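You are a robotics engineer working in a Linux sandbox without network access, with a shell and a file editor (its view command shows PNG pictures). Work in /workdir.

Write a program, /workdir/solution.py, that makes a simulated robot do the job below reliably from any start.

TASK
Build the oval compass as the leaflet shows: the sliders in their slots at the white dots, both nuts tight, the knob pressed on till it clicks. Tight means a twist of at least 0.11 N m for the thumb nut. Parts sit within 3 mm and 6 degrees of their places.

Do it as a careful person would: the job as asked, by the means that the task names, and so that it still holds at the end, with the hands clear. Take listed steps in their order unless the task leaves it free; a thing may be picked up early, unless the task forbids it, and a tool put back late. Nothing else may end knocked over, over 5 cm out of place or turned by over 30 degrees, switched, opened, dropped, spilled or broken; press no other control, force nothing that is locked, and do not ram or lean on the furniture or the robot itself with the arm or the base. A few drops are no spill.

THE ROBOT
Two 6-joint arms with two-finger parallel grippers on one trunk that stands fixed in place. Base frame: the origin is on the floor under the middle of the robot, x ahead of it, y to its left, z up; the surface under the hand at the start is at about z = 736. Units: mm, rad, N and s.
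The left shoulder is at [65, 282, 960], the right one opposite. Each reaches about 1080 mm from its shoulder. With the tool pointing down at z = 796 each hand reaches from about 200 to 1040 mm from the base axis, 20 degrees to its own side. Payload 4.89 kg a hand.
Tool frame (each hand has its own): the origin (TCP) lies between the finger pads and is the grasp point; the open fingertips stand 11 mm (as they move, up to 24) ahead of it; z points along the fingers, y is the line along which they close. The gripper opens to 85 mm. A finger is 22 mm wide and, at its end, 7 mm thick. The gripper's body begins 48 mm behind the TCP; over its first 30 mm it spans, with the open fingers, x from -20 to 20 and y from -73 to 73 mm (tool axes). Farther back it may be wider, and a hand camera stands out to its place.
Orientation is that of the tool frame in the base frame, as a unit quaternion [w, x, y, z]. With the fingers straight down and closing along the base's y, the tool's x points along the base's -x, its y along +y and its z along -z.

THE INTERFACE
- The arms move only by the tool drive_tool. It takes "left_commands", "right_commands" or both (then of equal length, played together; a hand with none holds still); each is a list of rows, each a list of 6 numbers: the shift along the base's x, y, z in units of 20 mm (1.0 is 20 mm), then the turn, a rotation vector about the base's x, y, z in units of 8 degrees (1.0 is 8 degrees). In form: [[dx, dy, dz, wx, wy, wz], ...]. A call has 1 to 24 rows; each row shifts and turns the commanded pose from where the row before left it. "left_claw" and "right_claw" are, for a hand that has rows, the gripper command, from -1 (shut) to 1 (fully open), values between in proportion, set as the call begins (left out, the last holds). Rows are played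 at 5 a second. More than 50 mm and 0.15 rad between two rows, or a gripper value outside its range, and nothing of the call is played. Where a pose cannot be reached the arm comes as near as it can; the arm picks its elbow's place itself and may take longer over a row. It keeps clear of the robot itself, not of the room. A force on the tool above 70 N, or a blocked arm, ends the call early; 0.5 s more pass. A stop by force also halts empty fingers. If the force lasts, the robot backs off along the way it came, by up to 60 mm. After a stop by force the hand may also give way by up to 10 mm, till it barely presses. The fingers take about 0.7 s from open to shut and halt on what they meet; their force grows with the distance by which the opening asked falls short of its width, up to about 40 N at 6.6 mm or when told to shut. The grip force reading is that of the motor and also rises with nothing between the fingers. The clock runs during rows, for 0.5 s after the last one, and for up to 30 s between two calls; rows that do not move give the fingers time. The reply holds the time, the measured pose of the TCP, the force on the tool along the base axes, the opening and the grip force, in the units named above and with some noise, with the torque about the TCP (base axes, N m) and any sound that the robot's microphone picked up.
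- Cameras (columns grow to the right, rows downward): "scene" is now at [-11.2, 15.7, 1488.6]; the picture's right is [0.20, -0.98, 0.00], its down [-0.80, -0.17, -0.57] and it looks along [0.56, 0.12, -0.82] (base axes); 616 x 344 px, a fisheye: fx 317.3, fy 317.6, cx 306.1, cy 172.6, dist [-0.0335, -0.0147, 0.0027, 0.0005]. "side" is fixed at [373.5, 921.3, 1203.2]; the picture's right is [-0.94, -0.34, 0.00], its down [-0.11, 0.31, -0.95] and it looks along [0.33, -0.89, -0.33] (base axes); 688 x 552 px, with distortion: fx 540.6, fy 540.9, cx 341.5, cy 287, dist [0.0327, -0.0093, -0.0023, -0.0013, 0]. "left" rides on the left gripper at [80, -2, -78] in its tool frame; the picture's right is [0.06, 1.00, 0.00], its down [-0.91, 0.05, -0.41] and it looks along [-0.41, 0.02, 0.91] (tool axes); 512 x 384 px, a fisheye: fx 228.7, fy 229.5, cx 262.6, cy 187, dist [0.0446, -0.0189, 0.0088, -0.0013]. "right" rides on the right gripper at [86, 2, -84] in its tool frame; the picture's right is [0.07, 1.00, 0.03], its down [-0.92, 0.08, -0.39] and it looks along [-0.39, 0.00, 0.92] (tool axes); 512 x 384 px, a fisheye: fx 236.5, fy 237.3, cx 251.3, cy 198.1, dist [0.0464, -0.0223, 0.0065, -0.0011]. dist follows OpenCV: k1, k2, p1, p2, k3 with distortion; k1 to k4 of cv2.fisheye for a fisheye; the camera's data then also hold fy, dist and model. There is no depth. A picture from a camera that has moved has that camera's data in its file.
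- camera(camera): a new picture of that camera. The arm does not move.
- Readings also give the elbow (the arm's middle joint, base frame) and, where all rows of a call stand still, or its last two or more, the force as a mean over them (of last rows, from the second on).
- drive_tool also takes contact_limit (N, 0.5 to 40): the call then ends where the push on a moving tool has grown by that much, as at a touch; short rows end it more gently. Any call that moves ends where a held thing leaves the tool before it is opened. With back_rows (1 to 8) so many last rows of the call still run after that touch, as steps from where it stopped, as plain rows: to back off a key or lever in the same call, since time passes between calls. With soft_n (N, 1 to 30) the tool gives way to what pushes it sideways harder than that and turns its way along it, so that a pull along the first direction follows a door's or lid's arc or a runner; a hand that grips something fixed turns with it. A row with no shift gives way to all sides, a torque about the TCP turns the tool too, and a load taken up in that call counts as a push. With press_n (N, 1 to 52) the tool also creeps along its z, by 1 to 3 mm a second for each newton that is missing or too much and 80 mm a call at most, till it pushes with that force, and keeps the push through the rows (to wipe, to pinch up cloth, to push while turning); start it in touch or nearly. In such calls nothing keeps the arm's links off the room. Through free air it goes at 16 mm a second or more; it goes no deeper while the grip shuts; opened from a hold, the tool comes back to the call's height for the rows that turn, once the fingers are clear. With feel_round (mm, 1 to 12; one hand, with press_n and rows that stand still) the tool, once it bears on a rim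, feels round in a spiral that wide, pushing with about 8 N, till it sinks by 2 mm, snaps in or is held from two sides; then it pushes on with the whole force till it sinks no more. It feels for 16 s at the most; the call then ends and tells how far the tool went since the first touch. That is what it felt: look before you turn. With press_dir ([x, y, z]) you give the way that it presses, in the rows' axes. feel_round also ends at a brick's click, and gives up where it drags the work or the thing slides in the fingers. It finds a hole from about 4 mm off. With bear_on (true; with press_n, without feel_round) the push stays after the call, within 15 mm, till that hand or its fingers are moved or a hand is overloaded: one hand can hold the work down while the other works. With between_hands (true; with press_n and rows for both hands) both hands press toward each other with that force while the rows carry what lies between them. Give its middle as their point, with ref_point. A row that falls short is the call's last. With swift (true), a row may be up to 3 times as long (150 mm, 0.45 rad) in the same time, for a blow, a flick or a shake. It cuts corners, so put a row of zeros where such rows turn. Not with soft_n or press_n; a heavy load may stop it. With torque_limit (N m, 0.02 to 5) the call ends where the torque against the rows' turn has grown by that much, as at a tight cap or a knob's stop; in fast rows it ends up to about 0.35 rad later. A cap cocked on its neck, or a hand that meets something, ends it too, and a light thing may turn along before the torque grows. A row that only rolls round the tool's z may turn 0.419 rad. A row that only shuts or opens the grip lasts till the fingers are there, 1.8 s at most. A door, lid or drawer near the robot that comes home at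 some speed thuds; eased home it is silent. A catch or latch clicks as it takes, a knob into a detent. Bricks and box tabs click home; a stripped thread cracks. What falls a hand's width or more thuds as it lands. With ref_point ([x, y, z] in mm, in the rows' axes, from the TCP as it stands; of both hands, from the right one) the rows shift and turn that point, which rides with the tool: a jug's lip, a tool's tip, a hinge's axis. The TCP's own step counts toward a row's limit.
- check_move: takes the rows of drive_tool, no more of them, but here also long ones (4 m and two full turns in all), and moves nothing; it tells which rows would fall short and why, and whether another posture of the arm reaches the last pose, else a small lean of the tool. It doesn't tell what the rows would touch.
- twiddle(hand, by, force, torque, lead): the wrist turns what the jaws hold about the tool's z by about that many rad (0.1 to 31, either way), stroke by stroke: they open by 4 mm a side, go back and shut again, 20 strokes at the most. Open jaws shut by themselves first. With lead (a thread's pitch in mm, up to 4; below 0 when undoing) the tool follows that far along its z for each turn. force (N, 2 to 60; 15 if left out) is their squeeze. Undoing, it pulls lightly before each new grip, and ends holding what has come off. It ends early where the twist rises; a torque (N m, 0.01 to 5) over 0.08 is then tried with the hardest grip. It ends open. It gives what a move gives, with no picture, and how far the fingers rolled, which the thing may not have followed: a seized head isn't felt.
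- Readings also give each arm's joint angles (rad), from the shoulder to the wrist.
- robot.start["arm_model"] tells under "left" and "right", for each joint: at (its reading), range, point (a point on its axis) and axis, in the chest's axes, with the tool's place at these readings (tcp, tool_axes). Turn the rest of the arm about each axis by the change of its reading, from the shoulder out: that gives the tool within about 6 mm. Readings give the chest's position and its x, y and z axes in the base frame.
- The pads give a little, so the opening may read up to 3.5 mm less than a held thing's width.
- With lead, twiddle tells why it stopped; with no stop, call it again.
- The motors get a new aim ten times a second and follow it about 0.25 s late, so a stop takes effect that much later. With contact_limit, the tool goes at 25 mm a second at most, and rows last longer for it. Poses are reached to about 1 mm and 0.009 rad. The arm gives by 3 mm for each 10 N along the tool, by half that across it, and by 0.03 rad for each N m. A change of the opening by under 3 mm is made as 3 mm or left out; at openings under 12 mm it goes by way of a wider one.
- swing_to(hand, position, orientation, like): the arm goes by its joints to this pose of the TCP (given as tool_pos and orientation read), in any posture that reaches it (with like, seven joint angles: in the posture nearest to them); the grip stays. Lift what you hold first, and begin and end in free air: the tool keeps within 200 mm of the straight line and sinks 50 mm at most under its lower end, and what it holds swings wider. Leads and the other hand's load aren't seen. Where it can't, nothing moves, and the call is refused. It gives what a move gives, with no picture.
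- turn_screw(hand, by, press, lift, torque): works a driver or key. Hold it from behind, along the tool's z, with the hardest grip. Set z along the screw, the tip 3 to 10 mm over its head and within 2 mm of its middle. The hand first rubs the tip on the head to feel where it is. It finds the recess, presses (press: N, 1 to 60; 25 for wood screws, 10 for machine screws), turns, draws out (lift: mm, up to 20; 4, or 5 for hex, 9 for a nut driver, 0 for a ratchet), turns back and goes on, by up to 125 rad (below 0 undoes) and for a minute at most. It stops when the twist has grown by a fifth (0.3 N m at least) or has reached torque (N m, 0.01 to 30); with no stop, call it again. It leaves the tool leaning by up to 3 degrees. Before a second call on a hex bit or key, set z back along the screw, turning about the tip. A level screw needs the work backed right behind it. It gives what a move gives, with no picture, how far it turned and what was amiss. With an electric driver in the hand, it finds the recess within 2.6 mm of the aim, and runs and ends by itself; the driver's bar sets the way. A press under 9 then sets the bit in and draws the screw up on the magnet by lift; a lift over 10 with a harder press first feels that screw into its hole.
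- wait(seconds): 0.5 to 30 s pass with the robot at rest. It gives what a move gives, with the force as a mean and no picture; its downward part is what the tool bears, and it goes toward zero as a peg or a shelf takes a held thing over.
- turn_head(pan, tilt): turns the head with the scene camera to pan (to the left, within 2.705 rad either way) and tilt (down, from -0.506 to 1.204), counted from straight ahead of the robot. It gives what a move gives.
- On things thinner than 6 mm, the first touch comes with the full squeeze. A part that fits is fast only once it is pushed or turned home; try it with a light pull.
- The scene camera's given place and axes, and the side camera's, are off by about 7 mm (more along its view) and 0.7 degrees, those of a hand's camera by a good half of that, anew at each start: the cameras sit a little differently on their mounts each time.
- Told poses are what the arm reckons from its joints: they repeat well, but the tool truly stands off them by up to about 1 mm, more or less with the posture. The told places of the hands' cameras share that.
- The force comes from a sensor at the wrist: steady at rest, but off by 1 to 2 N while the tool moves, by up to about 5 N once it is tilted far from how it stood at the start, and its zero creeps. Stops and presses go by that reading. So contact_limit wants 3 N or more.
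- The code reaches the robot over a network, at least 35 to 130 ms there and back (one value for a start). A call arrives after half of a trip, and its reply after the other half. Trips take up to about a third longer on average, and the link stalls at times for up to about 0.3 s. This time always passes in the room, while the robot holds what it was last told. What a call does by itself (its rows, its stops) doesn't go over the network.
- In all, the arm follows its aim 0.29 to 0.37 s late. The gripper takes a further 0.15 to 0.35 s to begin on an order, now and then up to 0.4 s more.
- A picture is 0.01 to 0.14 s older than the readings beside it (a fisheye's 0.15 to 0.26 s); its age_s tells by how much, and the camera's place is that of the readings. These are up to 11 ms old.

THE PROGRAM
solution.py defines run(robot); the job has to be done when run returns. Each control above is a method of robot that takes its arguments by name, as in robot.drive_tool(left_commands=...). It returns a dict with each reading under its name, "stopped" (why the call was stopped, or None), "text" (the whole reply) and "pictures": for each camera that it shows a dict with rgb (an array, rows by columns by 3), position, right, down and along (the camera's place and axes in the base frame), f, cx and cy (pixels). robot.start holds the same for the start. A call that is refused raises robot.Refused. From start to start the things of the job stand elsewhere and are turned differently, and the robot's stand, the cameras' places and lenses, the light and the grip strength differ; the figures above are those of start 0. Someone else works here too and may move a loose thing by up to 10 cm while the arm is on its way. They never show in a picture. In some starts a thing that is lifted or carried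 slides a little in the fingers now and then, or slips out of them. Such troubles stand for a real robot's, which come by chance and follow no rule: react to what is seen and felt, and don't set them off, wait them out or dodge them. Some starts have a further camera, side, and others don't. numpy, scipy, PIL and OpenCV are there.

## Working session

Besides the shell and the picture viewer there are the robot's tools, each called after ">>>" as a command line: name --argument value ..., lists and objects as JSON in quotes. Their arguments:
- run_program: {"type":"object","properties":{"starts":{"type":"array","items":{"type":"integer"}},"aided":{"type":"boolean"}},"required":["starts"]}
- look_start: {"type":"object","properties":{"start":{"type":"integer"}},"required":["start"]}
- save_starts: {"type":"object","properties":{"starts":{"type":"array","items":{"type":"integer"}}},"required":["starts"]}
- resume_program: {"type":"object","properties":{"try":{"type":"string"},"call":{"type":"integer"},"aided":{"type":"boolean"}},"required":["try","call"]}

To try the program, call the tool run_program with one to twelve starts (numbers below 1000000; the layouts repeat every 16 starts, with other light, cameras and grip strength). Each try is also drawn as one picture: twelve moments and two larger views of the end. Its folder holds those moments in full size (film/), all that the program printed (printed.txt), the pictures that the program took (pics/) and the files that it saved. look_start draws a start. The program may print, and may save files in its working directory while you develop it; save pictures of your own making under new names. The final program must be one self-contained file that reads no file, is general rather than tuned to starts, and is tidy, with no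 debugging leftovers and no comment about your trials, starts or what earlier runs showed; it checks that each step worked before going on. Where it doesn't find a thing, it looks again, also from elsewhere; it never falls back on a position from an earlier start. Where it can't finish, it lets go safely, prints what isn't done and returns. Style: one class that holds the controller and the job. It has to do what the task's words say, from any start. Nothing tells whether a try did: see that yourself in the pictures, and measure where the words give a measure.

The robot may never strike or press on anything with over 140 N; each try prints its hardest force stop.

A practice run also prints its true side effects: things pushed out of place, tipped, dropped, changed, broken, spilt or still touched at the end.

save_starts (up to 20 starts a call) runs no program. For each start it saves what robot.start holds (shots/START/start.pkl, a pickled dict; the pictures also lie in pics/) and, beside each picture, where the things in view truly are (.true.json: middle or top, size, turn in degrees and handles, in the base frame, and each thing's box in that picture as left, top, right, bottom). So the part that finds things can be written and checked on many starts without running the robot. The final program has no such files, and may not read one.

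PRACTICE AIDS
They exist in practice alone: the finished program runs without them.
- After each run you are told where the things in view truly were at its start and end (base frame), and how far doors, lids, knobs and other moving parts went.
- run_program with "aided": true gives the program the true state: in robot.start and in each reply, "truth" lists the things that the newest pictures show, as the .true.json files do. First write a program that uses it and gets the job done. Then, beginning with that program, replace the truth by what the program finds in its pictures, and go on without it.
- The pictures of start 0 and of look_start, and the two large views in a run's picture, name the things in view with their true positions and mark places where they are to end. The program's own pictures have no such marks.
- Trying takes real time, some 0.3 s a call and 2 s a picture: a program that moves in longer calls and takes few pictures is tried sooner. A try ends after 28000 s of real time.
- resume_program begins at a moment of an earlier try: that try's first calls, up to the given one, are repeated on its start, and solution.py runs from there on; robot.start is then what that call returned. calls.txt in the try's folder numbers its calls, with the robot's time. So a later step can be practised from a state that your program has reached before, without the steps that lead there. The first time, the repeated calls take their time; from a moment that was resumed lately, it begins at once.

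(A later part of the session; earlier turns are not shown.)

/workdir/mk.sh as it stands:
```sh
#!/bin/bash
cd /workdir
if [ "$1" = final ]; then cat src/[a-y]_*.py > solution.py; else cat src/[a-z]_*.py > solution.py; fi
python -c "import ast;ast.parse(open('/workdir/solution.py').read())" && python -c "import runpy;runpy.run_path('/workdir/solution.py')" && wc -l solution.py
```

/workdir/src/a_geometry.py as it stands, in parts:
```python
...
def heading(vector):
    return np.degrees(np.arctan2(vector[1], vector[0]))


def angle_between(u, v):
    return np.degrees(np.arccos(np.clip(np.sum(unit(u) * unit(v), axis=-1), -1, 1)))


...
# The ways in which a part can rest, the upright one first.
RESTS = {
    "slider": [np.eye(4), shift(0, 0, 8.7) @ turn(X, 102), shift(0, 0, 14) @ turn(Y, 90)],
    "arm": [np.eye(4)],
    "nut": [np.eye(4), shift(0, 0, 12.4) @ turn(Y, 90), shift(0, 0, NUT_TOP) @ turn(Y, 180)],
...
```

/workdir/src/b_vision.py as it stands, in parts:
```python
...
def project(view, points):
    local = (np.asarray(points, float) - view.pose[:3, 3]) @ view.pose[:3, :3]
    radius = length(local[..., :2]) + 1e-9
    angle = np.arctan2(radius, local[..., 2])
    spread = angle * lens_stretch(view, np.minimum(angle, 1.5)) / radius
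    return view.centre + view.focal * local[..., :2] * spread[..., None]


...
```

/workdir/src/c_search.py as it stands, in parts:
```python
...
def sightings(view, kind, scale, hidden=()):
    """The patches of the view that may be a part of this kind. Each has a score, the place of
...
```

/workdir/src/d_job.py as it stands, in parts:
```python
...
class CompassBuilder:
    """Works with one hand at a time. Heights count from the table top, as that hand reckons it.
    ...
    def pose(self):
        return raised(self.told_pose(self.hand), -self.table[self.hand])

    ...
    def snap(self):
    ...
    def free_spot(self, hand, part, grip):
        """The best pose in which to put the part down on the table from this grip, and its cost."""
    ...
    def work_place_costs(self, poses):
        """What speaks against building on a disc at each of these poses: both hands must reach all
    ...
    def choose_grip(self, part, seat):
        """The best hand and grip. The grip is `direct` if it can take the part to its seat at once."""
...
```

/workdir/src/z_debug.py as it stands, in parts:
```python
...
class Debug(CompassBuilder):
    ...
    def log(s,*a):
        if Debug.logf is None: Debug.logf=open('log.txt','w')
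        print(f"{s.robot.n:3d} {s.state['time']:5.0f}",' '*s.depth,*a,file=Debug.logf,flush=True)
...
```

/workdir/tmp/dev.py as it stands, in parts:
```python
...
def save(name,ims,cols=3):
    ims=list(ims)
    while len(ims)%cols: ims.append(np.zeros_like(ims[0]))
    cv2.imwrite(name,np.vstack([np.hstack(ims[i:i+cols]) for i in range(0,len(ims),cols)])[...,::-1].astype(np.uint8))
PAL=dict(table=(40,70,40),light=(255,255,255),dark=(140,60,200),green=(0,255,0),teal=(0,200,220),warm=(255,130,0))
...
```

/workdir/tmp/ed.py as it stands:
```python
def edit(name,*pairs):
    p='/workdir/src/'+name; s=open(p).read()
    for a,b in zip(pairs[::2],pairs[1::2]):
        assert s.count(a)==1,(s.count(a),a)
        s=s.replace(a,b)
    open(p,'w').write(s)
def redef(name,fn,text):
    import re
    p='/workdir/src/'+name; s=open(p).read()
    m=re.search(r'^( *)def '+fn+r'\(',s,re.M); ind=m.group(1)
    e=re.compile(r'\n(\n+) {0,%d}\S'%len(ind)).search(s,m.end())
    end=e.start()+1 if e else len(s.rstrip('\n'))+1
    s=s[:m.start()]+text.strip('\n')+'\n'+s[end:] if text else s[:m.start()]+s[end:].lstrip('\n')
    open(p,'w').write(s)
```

View /workdir/runs/020_start8/film.png

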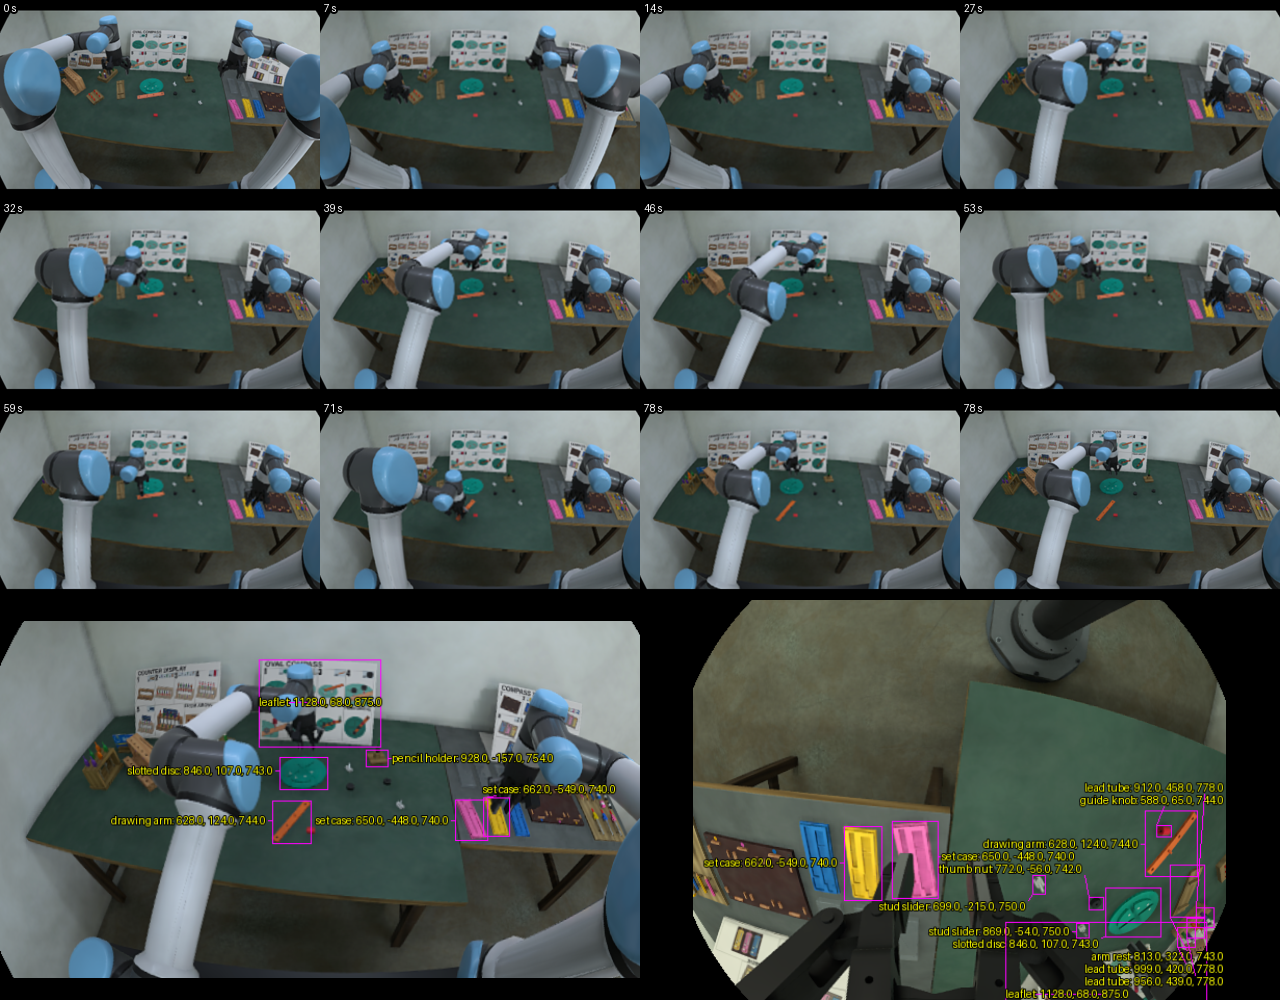

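```bash
cd /workdir && cat > tmp/off.py <<'EOF'
exec(open('/workdir/tmp/dev.py').read())
import gzip
np.set_printoptions(suppress=True,linewidth=200)
def raw(run,n):
    d=pickle.load(gzip.open(glob.glob(f'/workdir/runs/{run}/v{n:03d}.pkl')[0]))
    d['pic']['rgb']=cv2.imdecode(d['pic']['rgb'],1); return d
def load(run,n,me=None):
    """builder as at view n (or as at view `me`) and the view"""
    d=raw(run,n); m=d['me'] if me is None else raw(run,me)['me']
    b=CompassBuilder.__new__(CompassBuilder); vars(b).update(m); b.heights=b.heights.astype(np.float32)
    b.state=d['state']; b.hand=d['hand']
    b.robot=SimpleNamespace(camera=lambda camera:{'pictures':{camera:d['pic']}})
    v=b.snap(); v.truth=d['truth']; v.call=d['call']; return b,v
def P(x): return f"<{x[:3,3].round(1)} h{heading(x[:3,0]):.1f} t{angle_between(x[:3,2],Z):.1f}>"
def classes(v):
    im=np.zeros(v.rgb.shape,np.uint8);im[v.clear]=110
    im[v.table]=PAL['table']; im[v.teal]=PAL['teal']; im[v.masks['pencil'][0]&v.clear]=PAL['green']
    for k in('light','dark','warm'): im[v.masks[k][0]&v.clear]=PAL[k]
    return im
EOF
python - <<'EOF'
exec(open('tmp/ed.py').read())
edit('a_geometry.py','''RESTS = {
''','''RESTS = {
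    "disc": [np.eye(4)],
''')
exec(open('tmp/off.py').read())
import time
for run,n in (('020_start0',17),('020_start4',17),('020_start6',19),('020_start8',19)):
    b,v=load(run,n); t=time.time()
    hand,g=b.choose_grip(b.disc,None); s,c=b.free_spot(hand,b.disc,g)
    print(run,P(b.disc.pose),b.work_place_costs(b.disc.pose[None]),hand,g.lean,round(g.cost,1),P(g.pose@g.tool),g.gap,'->',P(s),round(c,1),b.work_place_costs(s[None]),round(time.time()-t,1))
EOF
```

```text
020_start0 <[914.5 198.5  -0. ] h-2.4 t0.0> [8064.72497041] left 0 0.0 <[915.9 232.1  31.6] h177.6 t180.0> 59.34872057283003 -> <[705.   0.   0.] h30.0 t0.0> 30.9 [26.84123872] 0.1
020_start4 <[929.  182.6  -0. ] h-69.4 t0.0> [8037.96601703] left 0 0.0 <[918.7 210.   30.7] h-159.4 t180.0> 52.42400866990318 -> <[705. -75.   0.] h-150.0 t0.0> 3.9 [0.] 0.1
020_start6 <[809.6  49.3   0. ] h-9.2 t0.0> [5012.36520466] left 0 0.0 <[815.1  83.   31.7] h170.8 t180.0> 60.279028018731886 -> <[ 530. -250.    0.] h-30.0 t0.0> 11.7 [7.49808782] 0.1
020_start8 <[846.  107.4  -0. ] h-136.7 t0.0> [5008.80964359] left 0 0.0 <[822.   84.9  31.5] h133.3 t180.0> 58.25099282580587 -> <[ 580. -100.    0.] h-120.0 t0.0> 3.4 [0.] 0.1
```

```bash
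cd /workdir && ./mk.sh && python - <<'EOF'
exec(open('tmp/off.py').read())
ims=[]
for n in range(8):
    b,v=load('020_start8',n,19)
    print(n,v.hand,[(round(s.score,2),s.place.round().tolist()) for s in sightings(v,'pencil',b.scale) if s.score>0.3])
    if n in (1,2):
        c=project(v,[940,-130,40]).astype(int); x0,y0=max(c[0]-50,0),max(c[1]-50,0)
        for im in (v.rgb,classes(v)): ims.append(cv2.resize(im[y0:y0+100,x0:x0+100].astype(np.uint8),(300,300),interpolation=cv2.INTER_CUBIC))
save('tmp/a.png',ims,4)
EOF
```

```text
1534 solution.py
0 right [(np.float64(0.41), [779.0, -47.0, 7.0])]
1 right [(np.float64(0.37), [773.0, -45.0, 7.0]), (np.float64(0.44), [777.0, -197.0, 66.0]), (np.float64(0.6), [931.0, -155.0, 66.0])]
2 right [(np.float64(0.56), [754.0, -57.0, 66.0]), (np.float64(0.39), [777.0, -160.0, 66.0]), (np.float64(0.66), [1044.0, 497.0, 7.0])]
3 right [(np.float64(0.7), [987.0, 579.0, 7.0]), (np.float64(0.56), [1067.0, 488.0, 7.0])]
4 left [(np.float64(0.46), [778.0, -63.0, 7.0]), (np.float64(0.48), [807.0, -185.0, 7.0])]
5 left [(np.float64(0.44), [775.0, -63.0, 7.0]), (np.float64(0.51), [807.0, -188.0, 7.0]), (np.float64(0.61), [966.0, 536.0, 7.0]), (np.float64(0.49), [1032.0, 877.0, 7.0]), (np.float64(0.59), [1043.0, 441.0, 7.0]), (np.float64(0.35), [1149.0, -456.0, 7.0])]
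6 left [(np.float64(0.44), [755.0, -31.0, 66.0]), (np.float64(0.39), [803.0, -190.0, 7.0]), (np.float64(0.45), [969.0, 578.0, 7.0]), (np.float64(0.56), [1044.0, 473.0, 7.0])]
7 left [(np.float64(0.45), [571.0, 64.0, 66.0]), (np.float64(0.42), [693.0, -391.0, 7.0]), (np.float64(0.4), [781.0, -58.0, 7.0]), (np.float64(0.42), [810.0, -182.0, 7.0]), (np.float64(0.69), [993.0, 568.0, 7.0])]
```

View /workdir/tmp/a.png

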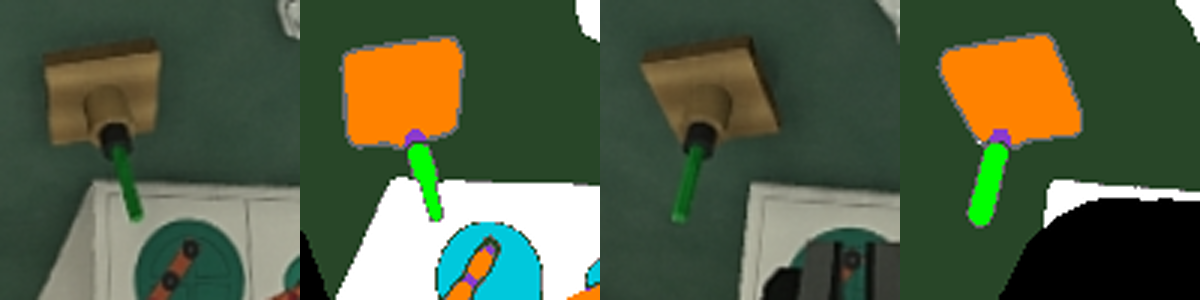

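>>> run_program --starts '[0,1,2,3,4,5,6,7]' --aided true

```text
start 0: the program ran to its end; ended at 942 s after 474 calls; force stops 0; side effects: none; picture: runs/021_start0/film.png
truly, at the start (base frame, mm): slotted disc middle [915.0, 199.0, 744.0], turned -2.0 degrees; stud slider middle [778.0, 159.0, 751.0], turned -134.0 degrees; stud slider middle [506.0, 56.0, 751.0], turned 107.0 degrees; drawing arm middle [604.0, 100.0, 745.0], turned -100.0 degrees; collared pencil middle [904.0, 25.0, 792.0], turned -118.0 degrees; thumb nut middle [817.0, -25.0, 743.0], turned 115.0 degrees; thumb nut middle [631.0, -87.0, 743.0], turned -121.0 degrees; guide knob middle [686.0, 127.0, 745.0], turned -164.0 degrees; arm rest middle [786.0, 323.0, 744.0], turned -80.0 degrees; stem cap middle [719.0, 476.0, 762.0], turned -87.0 degrees; stem cap middle [763.0, 478.0, 762.0], turned -87.0 degrees; stem cap middle [717.0, 512.0, 762.0], turned -87.0 degrees; set case middle [726.0, -381.0, 740.0], turned -89.0 degrees; stem cap middle [761.0, 514.0, 762.0], turned -87.0 degrees; lead tube middle [853.0, 480.0, 778.0], turned -85.0 degrees; peg block middle [739.0, 513.0, 747.0], turned -87.0 degrees
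truly, at the end (base frame, mm): slotted disc middle [715.0, 1.0, 744.0], turned 15.0 degrees; stud slider middle [728.0, -46.0, 759.0], turned 101.0 degrees; stud slider middle [741.0, 7.0, 759.0], turned -163.0 degrees; drawing arm middle [747.0, 30.0, 762.0], turned 75.0 degrees; collared pencil middle [904.0, 25.0, 792.0], turned -118.0 degrees; thumb nut middle [728.0, -46.0, 767.0], turned -147.0 degrees; thumb nut middle [631.0, -87.0, 743.0], turned -121.0 degrees; guide knob middle [686.0, 127.0, 745.0], turned -164.0 degrees; stem cap middle [719.0, 476.0, 762.0], turned -87.0 degrees; stem cap middle [717.0, 512.0, 762.0], turned -87.0 degrees; set case middle [726.0, -381.0, 740.0], turned -89.0 degrees; set case middle [717.0, -488.0, 740.0], turned -89.0 degrees; stem cap middle [715.0, 548.0, 762.0], turned -87.0 degrees; stem cap middle [763.0, 478.0, 762.0], turned -87.0 degrees; peg block middle [739.0, 513.0, 747.0], turned -87.0 degrees; stem cap middle [761.0, 514.0, 762.0], turned -87.0 degrees
first nut: the nut does not go into its place
first nut: the nut does not go into its place
first nut: the nut does not go into its place
first nut: the nut does not go into its place
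first nut: the nut does not go into its place
first nut: the nut binds before it is down
first nut: the nut binds before it is down
Not done: first nut, second nut, knob, pencil
views 70 real 685 cpu 16

start 1: the program ran to its end; ended at 798 s after 443 calls; force stops 0; side effects: none; picture: runs/021_start1/film.png
truly, at the start (base frame, mm): slotted disc middle [811.0, 299.0, 745.0], turned 167.0 degrees; stud slider middle [670.0, 244.0, 751.0], turned 150.0 degrees; stud slider middle [674.0, -80.0, 751.0], turned 0.0 degrees; drawing arm middle [611.0, 103.0, 745.0], turned -84.0 degrees; collared pencil middle [931.0, 15.0, 791.0], turned -58.0 degrees; thumb nut middle [730.0, 70.0, 744.0], turned -17.0 degrees; thumb nut middle [898.0, 117.0, 744.0], turned 171.0 degrees; guide knob middle [787.0, 79.0, 746.0], turned -45.0 degrees; arm rest middle [683.0, 425.0, 745.0], turned -53.0 degrees; stem cap middle [622.0, 541.0, 763.0], turned -84.0 degrees; stem cap middle [666.0, 545.0, 763.0], turned -84.0 degrees; stem cap middle [618.0, 576.0, 763.0], turned -84.0 degrees; stem cap middle [662.0, 581.0, 763.0], turned -84.0 degrees; peg block middle [640.0, 579.0, 748.0], turned -84.0 degrees; stem cap middle [615.0, 612.0, 763.0], turned -84.0 degrees; stem cap middle [658.0, 617.0, 763.0], turned -84.0 degrees
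truly, at the end (base frame, mm): slotted disc middle [555.0, -75.0, 745.0], turned 180.0 degrees; stud slider middle [524.0, -74.0, 759.0], turned 180.0 degrees; stud slider middle [556.0, -32.0, 759.0], turned 90.0 degrees; drawing arm middle [509.0, -91.0, 762.0], turned -128.0 degrees; collared pencil middle [931.0, 15.0, 791.0], turned -58.0 degrees; thumb nut middle [556.0, 75.0, 744.0], turned -49.0 degrees; thumb nut middle [455.0, 50.0, 744.0], turned 152.0 degrees; guide knob middle [679.0, 49.0, 745.0], turned -40.0 degrees; stem cap middle [622.0, 541.0, 763.0], turned -84.0 degrees; stem cap middle [618.0, 576.0, 763.0], turned -84.0 degrees; arm rest middle [683.0, 425.0, 745.0], turned -53.0 degrees; stem cap middle [666.0, 545.0, 763.0], turned -84.0 degrees; stem cap middle [615.0, 612.0, 763.0], turned -84.0 degrees; set case middle [702.0, -337.0, 741.0], turned -87.0 degrees; stem cap middle [662.0, 581.0, 763.0], turned -84.0 degrees; peg block middle [640.0, 579.0, 748.0], turned -84.0 degrees
first nut: the jaws did not close on the nut
first nut: the nut does not go into its place
first nut: the nut does not go into its place
first nut: the nut does not go into its place
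first nut: the nut does not go into its place
first nut: the nut does not go into its place
first nut: the nut does not go into its place
Not done: first nut, second nut, knob, pencil
views 89 real 543 cpu 24

start 2: the program ran to its end; ended at 302 s after 200 calls; force stops 0; side effects: none; picture: runs/021_start2/film.png
truly, at the start (base frame, mm): slotted disc middle [912.0, 114.0, 755.0], turned -94.0 degrees; stud slider middle [769.0, -45.0, 761.0], turned 61.0 degrees; stud slider middle [711.0, -157.0, 761.0], turned 137.0 degrees; drawing arm middle [662.0, 82.0, 755.0], turned -150.0 degrees; collared pencil middle [1048.0, -105.0, 802.0], turned -90.0 degrees; thumb nut middle [807.0, -86.0, 754.0], turned 167.0 degrees; thumb nut middle [902.0, -179.0, 754.0], turned -63.0 degrees; guide knob middle [788.0, 30.0, 756.0], turned 55.0 degrees; set case middle [726.0, -456.0, 751.0], turned -100.0 degrees; set case middle [740.0, -563.0, 751.0], turned -93.0 degrees; case lid middle [936.0, -458.0, 754.0], turned -90.0 degrees
truly, at the end (base frame, mm): slotted disc middle [631.0, 175.0, 734.0], turned -98.0 degrees; stud slider middle [769.0, -45.0, 761.0], turned 61.0 degrees; stud slider middle [711.0, -157.0, 761.0], turned 137.0 degrees; drawing arm middle [598.0, 95.0, 755.0], turned -100.0 degrees; collared pencil middle [1048.0, -105.0, 802.0], turned -90.0 degrees; thumb nut middle [807.0, -86.0, 754.0], turned 167.0 degrees; thumb nut middle [902.0, -179.0, 754.0], turned -63.0 degrees; guide knob middle [788.0, 30.0, 756.0], turned 55.0 degrees; set case middle [726.0, -456.0, 751.0], turned -100.0 degrees; stem cap middle [750.0, 479.0, 773.0], turned -56.0 degrees; stem cap middle [770.0, 449.0, 773.0], turned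 -56.0 degrees; stem cap middle [790.0, 419.0, 773.0], turned -56.0 degrees; set case middle [740.0, -563.0, 751.0], turned -93.0 degrees; stem cap middle [787.0, 503.0, 773.0], turned -56.0 degrees; peg block middle [788.0, 461.0, 758.0], turned -56.0 degrees; stem cap middle [807.0, 473.0, 773.0], turned -56.0 degrees
disc: the disc left the fingers
disc: the compass does not look as it should
disc: the compass does not look as it should
disc: the disc is not to be seen
disc: the disc is not to be seen
disc: the disc is not to be seen
disc: the disc is not to be seen
Not done: disc, first slider, second slider, arm, first nut, second nut, knob, pencil
views 82 real 274 cpu 15

start 3: the program ran to its end; ended at 750 s after 379 calls; force stops 0; side effects: none; picture: runs/021_start3/film.png
truly, at the start (base frame, mm): slotted disc middle [802.0, 49.0, 755.0], turned -11.0 degrees; stud slider middle [557.0, -118.0, 761.0], turned 166.0 degrees; stud slider middle [733.0, -264.0, 761.0], turned 156.0 degrees; drawing arm middle [802.0, 256.0, 755.0], turned -27.0 degrees; collared pencil middle [916.0, -240.0, 798.0], turned -104.0 degrees; thumb nut middle [834.0, -201.0, 754.0], turned 91.0 degrees; thumb nut middle [710.0, -307.0, 754.0], turned -65.0 degrees; guide knob middle [576.0, -285.0, 756.0], turned -22.0 degrees; set case middle [677.0, -559.0, 752.0], turned -105.0 degrees; pencil holder middle [916.0, -240.0, 765.0], turned -104.0 degrees; case lid middle [879.0, -576.0, 755.0], turned -94.0 degrees; set case middle [678.0, -662.0, 752.0], turned -92.0 degrees; arm rest middle [841.0, 175.0, 757.0], turned -107.0 degrees; stem cap middle [723.0, 363.0, 774.0], turned -74.0 degrees; stem cap middle [714.0, 397.0, 774.0], turned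 -74.0 degrees; stem cap middle [766.0, 375.0, 774.0], turned -74.0 degrees
truly, at the end (base frame, mm): slotted disc middle [699.0, 1.0, 755.0], turned -23.0 degrees; stud slider middle [726.0, -10.0, 769.0], turned 157.0 degrees; stud slider middle [685.0, -33.0, 769.0], turned -113.0 degrees; drawing arm middle [745.0, 2.0, 771.0], turned 31.0 degrees; collared pencil middle [805.0, 38.0, 784.0], turned -87.0 degrees; thumb nut middle [685.0, -33.0, 776.0], turned -21.0 degrees; thumb nut middle [726.0, -10.0, 776.0], turned -159.0 degrees; guide knob middle [760.0, 11.0, 780.0], turned -24.0 degrees; stem cap middle [704.0, 432.0, 774.0], turned -74.0 degrees; stem cap middle [714.0, 397.0, 774.0], turned -74.0 degrees; stem cap middle [723.0, 363.0, 774.0], turned -74.0 degrees; stem cap middle [746.0, 444.0, 774.0], turned -74.0 degrees; peg block middle [735.0, 403.0, 759.0], turned -74.0 degrees; set case middle [677.0, -559.0, 752.0], turned -105.0 degrees; stem cap middle [756.0, 409.0, 774.0], turned -74.0 degrees; stem cap middle [766.0, 375.0, 774.0], turned -74.0 degrees
The compass is built.
views 69 real 550 cpu 16

start 4: the program ran to its end; ended at 740 s after 351 calls; force stops 0; side effects: none; picture: runs/021_start4/film.png
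truly, at the start (base frame, mm): slotted disc middle [929.0, 183.0, 746.0], turned -69.0 degrees; stud slider middle [893.0, 20.0, 752.0], turned 40.0 degrees; stud slider middle [849.0, -106.0, 752.0], turned 139.0 degrees; drawing arm middle [738.0, 336.0, 753.0], turned -74.0 degrees; collared pencil middle [1024.0, -67.0, 787.0], turned -5.0 degrees; thumb nut middle [797.0, 109.0, 745.0], turned -39.0 degrees; thumb nut middle [827.0, 16.0, 745.0], turned -56.0 degrees; guide knob middle [886.0, -51.0, 747.0], turned 83.0 degrees; arm rest middle [793.0, 417.0, 747.0], turned -62.0 degrees; set case middle [807.0, -383.0, 743.0], turned -90.0 degrees; set case middle [808.0, -470.0, 743.0], turned -90.0 degrees; stem cap middle [830.0, 595.0, 765.0], turned -31.0 degrees; lead tube middle [958.0, 496.0, 777.0], turned -149.0 degrees; stem cap middle [799.0, 613.0, 765.0], turned -31.0 degrees; lead tube middle [936.0, 532.0, 777.0], turned -149.0 degrees; stem cap middle [768.0, 631.0, 765.0], turned -31.0 degrees
truly, at the end (base frame, mm): slotted disc middle [734.0, -42.0, 746.0], turned -137.0 degrees; stud slider middle [710.0, -15.0, 759.0], turned -47.0 degrees; stud slider middle [711.0, -63.0, 759.0], turned -137.0 degrees; drawing arm middle [710.0, -83.0, 761.0], turned -91.0 degrees; collared pencil middle [1024.0, -67.0, 787.0], turned -5.0 degrees; thumb nut middle [710.0, -15.0, 766.0], turned -177.0 degrees; thumb nut middle [827.0, 16.0, 745.0], turned -56.0 degrees; guide knob middle [886.0, -51.0, 747.0], turned 83.0 degrees; arm rest middle [793.0, 417.0, 747.0], turned -62.0 degrees; set case middle [807.0, -383.0, 743.0], turned -90.0 degrees; set case middle [808.0, -470.0, 743.0], turned -90.0 degrees; stem cap middle [768.0, 631.0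, 765.0], turned -31.0 degrees; stem cap middle [799.0, 613.0, 765.0], turned -31.0 degrees
disc: the disc left the fingers
arm: the arm left the fingers
first nut: the nut does not go into its place
first nut: the nut binds before it is down
first nut: the jaws did not close on the nut
first nut: the jaws did not close on the nut
first nut: the jaws did not close on the nut
first nut: the jaws did not close on the nut
first nut: the jaws did not close on the nut
Not done: first nut, second nut, knob, pencil
views 57 real 518 cpu 15

start 5: the program ran to its end; ended at 1366 s after 717 calls; force stops 0; side effects: none; picture: runs/021_start5/film.png
truly, at the start (base frame, mm): slotted disc middle [708.0, 170.0, 747.0], turned 75.0 degrees; stud slider middle [675.0, -106.0, 754.0], turned 128.0 degrees; stud slider middle [536.0, -68.0, 754.0], turned -170.0 degrees; drawing arm middle [892.0, 179.0, 748.0], turned -90.0 degrees; collared pencil middle [844.0, -90.0, 791.0], turned -107.0 degrees; thumb nut middle [852.0, 47.0, 746.0], turned 0.0 degrees; thumb nut middle [708.0, -32.0, 746.0], turned -162.0 degrees; guide knob middle [865.0, -1.0, 748.0], turned 77.0 degrees; pencil holder middle [844.0, -90.0, 757.0], turned -107.0 degrees; stem cap middle [626.0, 458.0, 767.0], turned -40.0 degrees; stem cap middle [598.0, 481.0, 767.0], turned -40.0 degrees; set case middle [698.0, -433.0, 745.0], turned -70.0 degrees; stem cap middle [571.0, 505.0, 767.0], turned -40.0 degrees; stem cap middle [654.0, 492.0, 767.0], turned -40.0 degrees; peg block middle [612.0, 498.0, 752.0], turned -40.0 degrees; arm rest middle [744.0, 351.0, 748.0], turned -101.0 degrees
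truly, at the end (base frame, mm): slotted disc middle [699.0, 158.0, 747.0], turned 31.0 degrees; stud slider middle [724.0, 173.0, 761.0], turned -152.0 degrees; stud slider middle [718.0, 125.0, 761.0], turned 121.0 degrees; drawing arm middle [727.0, 195.0, 764.0], turned 83.0 degrees; collared pencil middle [736.0, 265.0, 777.0], turned -45.0 degrees; thumb nut middle [718.0, 125.0, 769.0], turned -55.0 degrees; thumb nut middle [724.0, 173.0, 769.0], turned 177.0 degrees; guide knob middle [729.0, 212.0, 773.0], turned -20.0 degrees; stem cap middle [571.0, 505.0, 767.0], turned -40.0 degrees; stem cap middle [598.0, 481.0, 767.0], turned -40.0 degrees; stem cap middle [626.0, 458.0, 767.0], turned -40.0 degrees; stem cap middle [599.0, 538.0, 767.0], turned -40.0 degrees; stem cap middle [627.0, 515.0, 767.0], turned -40.0 degrees; peg block middle [612.0, 498.0, 752.0], turned -40.0 degrees; stem cap middle [654.0, 492.0, 767.0], turned -40.0 degrees; set case middle [698.0, -433.0, 745.0], turned -70.0 degrees
first nut: the nut does not go into its place
first nut: the nut does not go into its place
first nut: the nut binds before it is down
first nut: the nut binds before it is down
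first nut: the nut binds before it is down
first nut: the nut binds before it is down
second nut: the jaws did not close on the nut
second nut: the jaws did not close on the nut
second nut: the jaws did not close on the nut
pencil: no hand can take the pencil as it lies
pencil: no hand can take the pencil as it lies
The compass is built.
views 140 real 934 cpu 37

start 6: the program ran to its end; ended at 923 s after 477 calls; force stops 1, the hardest at 86 N; side effects: none; picture: runs/021_start6/film.png
truly, at the start (base frame, mm): slotted disc middle [811.0, 50.0, 755.0], turned -11.0 degrees; stud slider middle [571.0, -112.0, 761.0], turned 165.0 degrees; stud slider middle [629.0, -62.0, 761.0], turned -48.0 degrees; drawing arm middle [856.0, 54.0, 772.0], turned 7.0 degrees; collared pencil middle [866.0, -135.0, 803.0], turned -109.0 degrees; thumb nut middle [688.0, -79.0, 754.0], turned 180.0 degrees; thumb nut middle [711.0, -137.0, 754.0], turned 169.0 degrees; guide knob middle [700.0, 4.0, 756.0], turned -11.0 degrees; set case middle [680.0, -486.0, 751.0], turned -89.0 degrees; stem cap middle [598.0, 446.0, 773.0], turned -97.0 degrees; arm rest middle [777.0, 290.0, 755.0], turned -109.0 degrees; stem cap middle [646.0, 476.0, 773.0], turned -97.0 degrees; stem cap middle [603.0, 482.0, 773.0], turned -97.0 degrees; set case middle [682.0, -573.0, 751.0], turned -89.0 degrees; peg block middle [624.0, 479.0, 758.0], turned -97.0 degrees; stem cap middle [651.0, 512.0, 773.0], turned -97.0 degrees
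truly, at the end (base frame, mm): slotted disc middle [530.0, -250.0, 755.0], turned -32.0 degrees; stud slider middle [557.0, -267.0, 770.0], turned 147.0 degrees; stud slider middle [506.0, -287.0, 770.0], turned -122.0 degrees; drawing arm middle [579.0, -258.0, 773.0], turned 22.0 degrees; collared pencil middle [651.0, -230.0, 787.0], turned -112.0 degrees; thumb nut middle [557.0, -267.0, 778.0], turned 43.0 degrees; thumb nut middle [506.0, -287.0, 778.0], turned 66.0 degrees; guide knob middle [596.0, -251.0, 783.0], turned -13.0 degrees; peg block middle [624.0, 479.0, 758.0], turned -97.0 degrees; set case middle [680.0, -486.0, 751.0], turned -89.0 degrees; set case middle [682.0, -573.0, 751.0], turned -89.0 degrees; arm rest middle [777.0, 290.0, 755.0], turned -109.0 degrees; lead tube middle [853.0, 505.0, 784.0], turned -133.0 degrees
disc: a free move ended early: stopped in row 7 (left hand): the force on the tool passed its limit at 86 N (the readings are from after the stop) (hand on the other arm); the commanded pose is now the measured one
first nut: the nut does not go into its place
first nut: the nut does not go into its place
The compass is built.
views 88 real 659 cpu 20

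start 7: the program ran to its end; ended at 945 s after 608 calls; force stops 4, the hardest at 226 N; side effects: none; picture: runs/021_start7/film.png
truly, at the start (base frame, mm): slotted disc middle [881.0, -47.0, 748.0], turned 151.0 degrees; stud slider middle [840.0, -321.0, 755.0], turned -75.0 degrees; stud slider middle [661.0, -180.0, 755.0], turned -137.0 degrees; drawing arm middle [771.0, 12.0, 758.0], turned 152.0 degrees; collared pencil middle [949.0, -315.0, 794.0], turned -83.0 degrees; thumb nut middle [836.0, -230.0, 747.0], turned -112.0 degrees; thumb nut middle [1005.0, -148.0, 747.0], turned 57.0 degrees; guide knob middle [888.0, -315.0, 749.0], turned -86.0 degrees
truly, at the end (base frame, mm): slotted disc middle [669.0, 95.0, 748.0], turned 180.0 degrees; stud slider middle [669.0, 135.0, 763.0], turned 90.0 degrees; stud slider middle [637.0, 95.0, 763.0], turned -1.0 degrees; drawing arm middle [623.0, 76.0, 765.0], turned -127.0 degrees; collared pencil middle [949.0, -315.0, 794.0], turned -83.0 degrees; thumb nut middle [836.0, -230.0, 747.0], turned -112.0 degrees; thumb nut middle [630.0, -49.0, 747.0], turned 79.0 degrees; guide knob middle [904.0, -315.0, 749.0], turned 21.0 degrees; set case middle [754.0, -603.0, 745.0], turned -89.0 degrees; stem cap middle [835.0, 284.0, 767.0], turned -114.0 degrees; stem cap middle [849.0, 317.0, 767.0], turned -114.0 degrees; stem cap middle [864.0, 350.0, 767.0], turned -114.0 degrees
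first slider: the slider does not stay at its dots
arm: the arm left the fingers
first nut: the nut is not to be found
first nut: the jaws did not close on the nut
first nut: the nut is not to be found
first nut: a free move ended early: stopped in row 5 (left hand): the force on the tool passed its limit at 226 N (the readings are from after the stop); the commanded pose is now the measured one
first nut: a free move ended early: stopped in row 3 (left hand): the force on the tool passed its limit at 98 N (the readings are from after the stop); the commanded pose is now the measured one
first nut: a free move ended early: stopped in row 3 (left hand): the force on the tool passed its limit at 121 N (the readings are from after the stop); the commanded pose is now the measured one
first nut: a free move ended early: stopped in row 3 (left hand): the force on the tool passed its limit at 85 N (the readings are from after the stop); the commanded pose is now the measured one
Not done: first nut, second nut, knob, pencil
views 219 real 611 cpu 51
```

```bash
cd /workdir && cat > tmp/lg <<'EOF'
#!/bin/bash
# lg run from to [exclude-regex] [width]
awk -v a=$2 -v b=$3 '$1+0>=a && $1+0<=b' /workdir/runs/$1/log.txt | grep -Ev "^ *[0-9]+ +[0-9]+ +(${4:-fit |snap|sight_part|align})" | sed -E 's/ +/ /g; s/stopped in row [0-9]+ \([a-z ]+\): //; s/the force on the tool changed by.*/TOUCH/; s/None \{.contact_limit.: 4\}/c4/; s/\[ /[/g; s/ \]/]/g' | cut -c1-${5:-170}
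EOF
chmod +x tmp/lg; tmp/lg 021_start0 38 190
```

```text
 38 57 see_disc (v17) -> True disc <[914.7 198.7 0.] h-2.7 t0.0> ERR [-0.3 -0.3 -0.5] true yaw -2.0 tilt 0
 38 57 choose_grip (disc, None) -> (left, grip(lean 0 cost 0.0 direct False at [0. 33.6 7.6])) 
 40 61 drive 9 c4 <[916.2 232.3 31.7] h177.3 t179.8> F [0.8, -0.3, 0.2] M 0.02 gap 59.5 
 40 61 probe (<[916.3 232.3 31.6] h177.3 t180.0>, 3.00) -> 0.13 
 41 64 drive 2 0 {} <[916. 232.6 31.8] h177.1 t179.8> F [0.6, -0.1, 1.5] M 0.0 gap 53.5 
 41 64 grasp (disc, grip(lean 0 cost 0.0 direct False at [-0.3 33.6 7.8])) -> None 
 44 74 drive 13 c4 <[687.7 29.5 31.9] h-149.7 t179.9> F [0.9, 0.4, -1.8] M 0.01 gap 53.5 TOUCH
 44 74 probe (<[687.9 29. 25.8] h-150.0 t180.0>) -> 6.13 
 46 77 put_down () -> None 
 64 101 see_disc (v26) -> True disc <[704.4 -0.2 -0.] h30.5 t0.0> ERR [0.4 -0.2 -0.4] true yaw 30.0 tilt 0
 64 101 calibrate (left) -> None [-1.3 -1.38 2.72] [0.01 0.47 -0.35] table 735.11 k 1.0674 dots 4
 85 135 see_disc (v35) -> True disc <[703.4 0. -0.] h30.5 t0.0> ERR [-0.6 0. -0.7] true yaw 30.0 tilt 0
 85 135 calibrate (right) -> None [-3.73 3.01 6.12] [0.54 0.64 -0.16] table 734.74 k 1.0685 dots 4
 85 135 lay_out_disc () -> None 
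 90 146 measure (slider, (v36, v37), (sight(0.90 [777. 158. 15.]), sight(0.94 [778. 159. 15.]))) -> True slider <[777.8 158.9 0.] h46.5 t0.0> ERR [-0.2 -0.1 -0.7] true ya
 90 146 choose_grip (slider, <[742.2 -65.8 8.5] h-59.5 t0.0>) -> (left, grip(lean 0 cost 0.0 direct True at [0. 0. 13.2])) 
 92 152 drive 11 c4 <[777.5 159.4 37.1] h-133.3 t179.7> F [-0.1, 0.5, 0.2] M 0.01 gap 18.4 
 92 152 probe (<[777.8 158.9 37.2] h-133.5 t180.0>, 3.00) -> 0.59 
 93 154 drive 2 0 {} <[777.5 159.4 37.1] h-133.3 t179.7> F [0.0, 0.2, 0.5] M 0.01 gap 6.0 
 93 154 grasp (slider, grip(lean 0 cost 0.0 direct True at [0.2 0. 13.1])) -> None 
 96 160 see_disc (v38) -> True disc <[704.4 0. 0.] h30.5 t0.0> ERR [0.4 0. -0.3] true yaw 30.0 tilt 0
 96 160 see_held (v38) -> None slider <[752. -57.3 65.6] h-59.3 t0.5> ERR [-0.1 -0.3 -0.1] true yaw 120.0 tilt 1
101 170 drive 12 c4 <[743.2 -65.9 45.7] h120.5 t179.6> F [0.3, 0.4, 1.2] M -0.02 gap 6.0 TOUCH
101 170 probe (<[743.3 -65.9 42.6] h120.5 t180.0>, 1.50) -> 3.06 
101 170 insert (<[743.3 -65.9 45.6] h120.5 t180.0>, 8.55) -> None 
103 174 drive 2 0 {} <[743.1 -65.9 45.7] h120.5 t179.5> F [0.2, 0.4, 0.7] M -0.02 gap 6.0 
104 177 drive 13 c4 <[726.6 -36.9 45.8] h120.5 t179.5> F [0.2, 0.0, 0.7] M 0.0 gap 6.0 
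104 177 probe (<[726. -36.9 45.7] h120.5 t179.5>, 3.00) -> 0.59 
108 183 see_disc (v39) -> True disc <[704.6 0.3 -0.] h30.9 t0.0> ERR [-0.4 0.3 -0.3] true yaw 31.0 tilt 0
108 183 see_slider (v39, slider) -> True slider <[727.1 -36.8 8.5] h-59.1 t0.0> ERR [0.1 0.2 -0.1] true yaw 120.0 tilt 0(0.73, inf)
108 183 fit_slider (0) -> None 
112 188 measure (slider, (v40, v41), (sight(0.87 [505. 55. 15.]), sight(0.94 [506. 56. 15.]))) -> True slider <[505.9 56.1 0.] h106.8 t0.0> ERR [-0.1 0.1 -0.7] true yaw 1
112 188 choose_grip (slider, <[770.2 39.5 8.5] h30.9 t0.0>) -> (left, grip(lean 0 cost 0.0 direct True at [0. 0. 13.2])) 
114 194 drive 11 c4 <[505.2 56.3 37.4] h106.7 t179.7> F [-0.4, 0.2, 0.5] M -0.01 gap 18.8 
114 194 probe (<[505.9 56.1 37.2] h106.8 t180.0>, 3.00) -> 0.72 
115 196 drive 2 0 {} <[505.3 56.3 37.4] h106.7 t179.7> F [-0.1, 0.1, 0.3] M -0.01 gap 6.0 
115 196 grasp (slider, grip(lean 0 cost 0.0 direct True at [0.3 -0. 13.4])) -> None 
118 202 see_disc (v42) -> True disc <[704.3 0.1 -0.] h30.9 t0.0> ERR [-0.7 0.1 -0.3] true yaw 31.0 tilt 0
118 202 see_held (v42) -> None slider <[773.3 30.5 65.7] h-149.1 t0.1> ERR [0.3 0.5 -1.] true yaw -149.0 tilt 0
123 213 drive 11 c4 <[769.8 38.9 45.7] h-148.9 t179.9> F [0.6, 0.2, 1.3] M 0.0 gap 6.0 TOUCH
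123 213 probe (<[769.5 39.1 42.9] h-149.1 t180.0>, 1.50) -> 2.78 
123 213 insert (<[769.5 39.1 45.9] h-149.1 t180.0>, 8.55) -> None 
125 216 drive 2 0 {} <[769.8 38.9 45.7] h-148.9 t179.9> F [0.1, 0.2, 0.4] M 0.0 gap 6.0 
126 220 drive 16 c4 <[732.3 16.4 45.7] h-148.9 t179.8> F [0.6, 1.1, -0.2] M 0.0 gap 6.0 
126 220 probe (<[731.8 16.1 45.7] h-148.9 t179.9>, 3.00) -> 0.61 
130 227 see_disc (v43) -> True disc <[704.8 -0.1 0.] h30.8 t0.0> ERR [-0.2 -0.1 -0.3] true yaw 31.0 tilt 0
130 227 see_slider (v43, slider) -> True slider <[732.6 16.1 8.5] h30.7 t0.0> ERR [-0.4 0.1 -0.1] true yaw -149.0 tilt 0(0.73, 0.41)
130 227 fit_slider (1) -> None 
134 231 measure (arm, (v44, v45), (sight(0.86 [601. 102. 9.]), sight(0.85 [601. 101. 9.]))) -> True arm <[603.5 99.9 0.] h-99.4 t0.0> ERR [-0.5 -0.1 -0.8] true yaw -100.0
134 231 choose_grip (arm, <[735.1 39.9 17.6] h84.2 t0.0>) -> (left, grip(lean 0 cost 0.0 direct True at [-10.7 0. 1.5])) 
136 239 drive 11 c4 <[605.3 110.6 26.1] h80.3 t179.8> F [0.0, 0.3, 0.7] M 0.0 gap 36.0 
136 239 probe (<[605.3 110.4 25.5] h80.6 t180.0>, 3.00) -> 0.63 
137 241 drive 2 0 {} <[605.3 110.6 26.1] h80.3 t179.8> F [0.0, 0.4, 0.6] M 0.0 gap 23.2 
137 241 grasp (arm, grip(lean 0 cost 0.0 direct True at [-10.8 0. 2.1])) -> None 
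141 250 see_disc (v46) -> True disc <[704.5 -0. -0.] h30.8 t0.0> ERR [-0.5 -0. -0.3] true yaw 31.0 tilt 0
141 250 see_held (v46) -> None arm <[728.3 66.4 78.7] h84.4 t0.5> ERR [-0.6 0.5 -1.1] true yaw 84.0 tilt 1
146 262 drive 21 c4 <[734.2 29. 43.3] h-95.5 t179.7> F [-0.3, 1.0, 2.9] M 0.01 gap 23.2 
146 262 probe (<[733.8 29.2 40.7] h-95.8 t180.0>, 1.50) -> 2.63 
146 262 insert (<[733.8 29.2 43.7] h-95.8 t180.0>, 21.37) -> None 
150 270 see_disc (v47) -> True disc <[704.6 -0.3 0.] h30.8 t0.0> ERR [-0.4 -0.3 -0.3] true yaw 31.0 tilt 0
150 270 see_arm (v47) -> True arm <[735.7 37.9 17.6] h84.9 t0.0> ERR [-0.3 -1.1 -0.2] true yaw 85.0 tilt 1(3.62, 1.87)
152 276 drive 9 c4 <[737.5 56.8 51.6] h84.9 t179.8> F [0.0, 0.1, 1.1] M 0.02 gap 15.6 
152 276 probe (<[737.3 56.5 51.5] h84.9 t180.0>, 3.00) -> 0.32 
153 278 drive 2 0 {} <[737.5 56.7 51.5] h84.9 t179.8> F [0.1, 0.8, 0.8] M 0.02 gap 6.5 
153 278 grasp (arm, ns) -> None 
154 279 drive 2 c4 <[738.7 57.9 51.7] h82.7 t179.7> F [0.3, -0.1, 0.3] M 0.01 gap 6.5 
154 279 probe (<[738.1 58.1 51.5] h82.6 t179.8>) -> 0.61 
156 282 nudge (arm, <[735.6 39.4 17.6] h82.6 t0.0>, <[17.5 0. 9.] h0.0 t0.0>, 6, 0) -> None 
158 286 see_disc (v48) -> True disc <[704.9 -0.4 0.] h29.5 t0.0> ERR [-0.1 -0.4 -0.3] true yaw 31.0 tilt 0
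158 286 see_arm (v48) -> True arm <[736.7 38.9 17.6] h81.9 t0.0> ERR [0.7 -1.1 -0.2] true yaw 82.0 tilt 1(0.17, 0.35)
158 286 true_up () -> v48 
158 286 fit_arm () -> None 
166 295 measure (nut, (v51, v52), (sight(0.95 [824. 72. 7.]), sight(0.96 [824. 70. 7.]))) -> True nut <[823. 70.4 -0.] h-140.8 t0.0> ERR [0. 0.4 -0.4] true yaw 112.0 tilt
166 295 choose_grip (nut, <[725.8 -37.8 30.5] h81.9 t0.0>) -> (left, grip(lean 0 cost 0.0 direct True at [0. 0. 5.5])) 
168 300 drive 9 c4 <[823.6 70.8 29.5] h159.0 t179.7> F [0.6, 0.1, 0.7] M 0.01 gap 37.9 
168 300 probe (<[823. 70.4 29.5] h159.2 t180.0>, 3.00) -> 0.71 
169 302 drive 2 0 {} <[823.6 70.8 29.6] h159.0 t179.7> F [0.8, 0.2, 0.6] M 0.0 gap 25.9 
169 302 grasp (nut, grip(lean 0 cost 0.0 direct True at [0.4 0. 5.6])) -> None 
172 306 see_disc (v53) -> True disc <[704.4 -0.2 -0.] h29.0 t0.0> ERR [-0.6 -0.2 -0.3] true yaw 31.0 tilt 0
172 306 see_arm (v53) -> True arm <[736. 37.4 17.6] h81.9 t0.0> ERR [0. -2.6 -0.2] true yaw 82.0 tilt 1(1.55, 0.86)
172 306 see_held (v53) -> None nut <[787.6 -45.6 87.3] h-8.1 t0.3> ERR [0.6 0.5 -0.1] true yaw 125.0 tilt 0
177 316 drive 12 c4 <[725.3 -39.9 68.5] h156.7 t179.7> F [0.4, 0.3, 1.2] M 0.01 gap 25.9 TOUCH
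177 316 probe (<[725.5 -39.5 57.] h156.9 t180.0>, 1.50) -> 11.46 
182 326 drive 12 c4 <[726.6 -40.3 68.4] h156.9 t179.6> F [0.0, 1.1, 0.9] M 0.0 gap 25.9 TOUCH
182 326 probe (<[726.7 -40. 57.] h156.9 t180.0>, 1.50) -> 11.35 
187 336 drive 12 c4 <[724.8 -39.5 68.4] h157.0 t179.8> F [0.1, 0.5, 0.9] M 0.0 gap 25.9 TOUCH
187 336 probe (<[724.3 -38.9 57.] h156.9 t180.0>, 1.50) -> 11.37 
```

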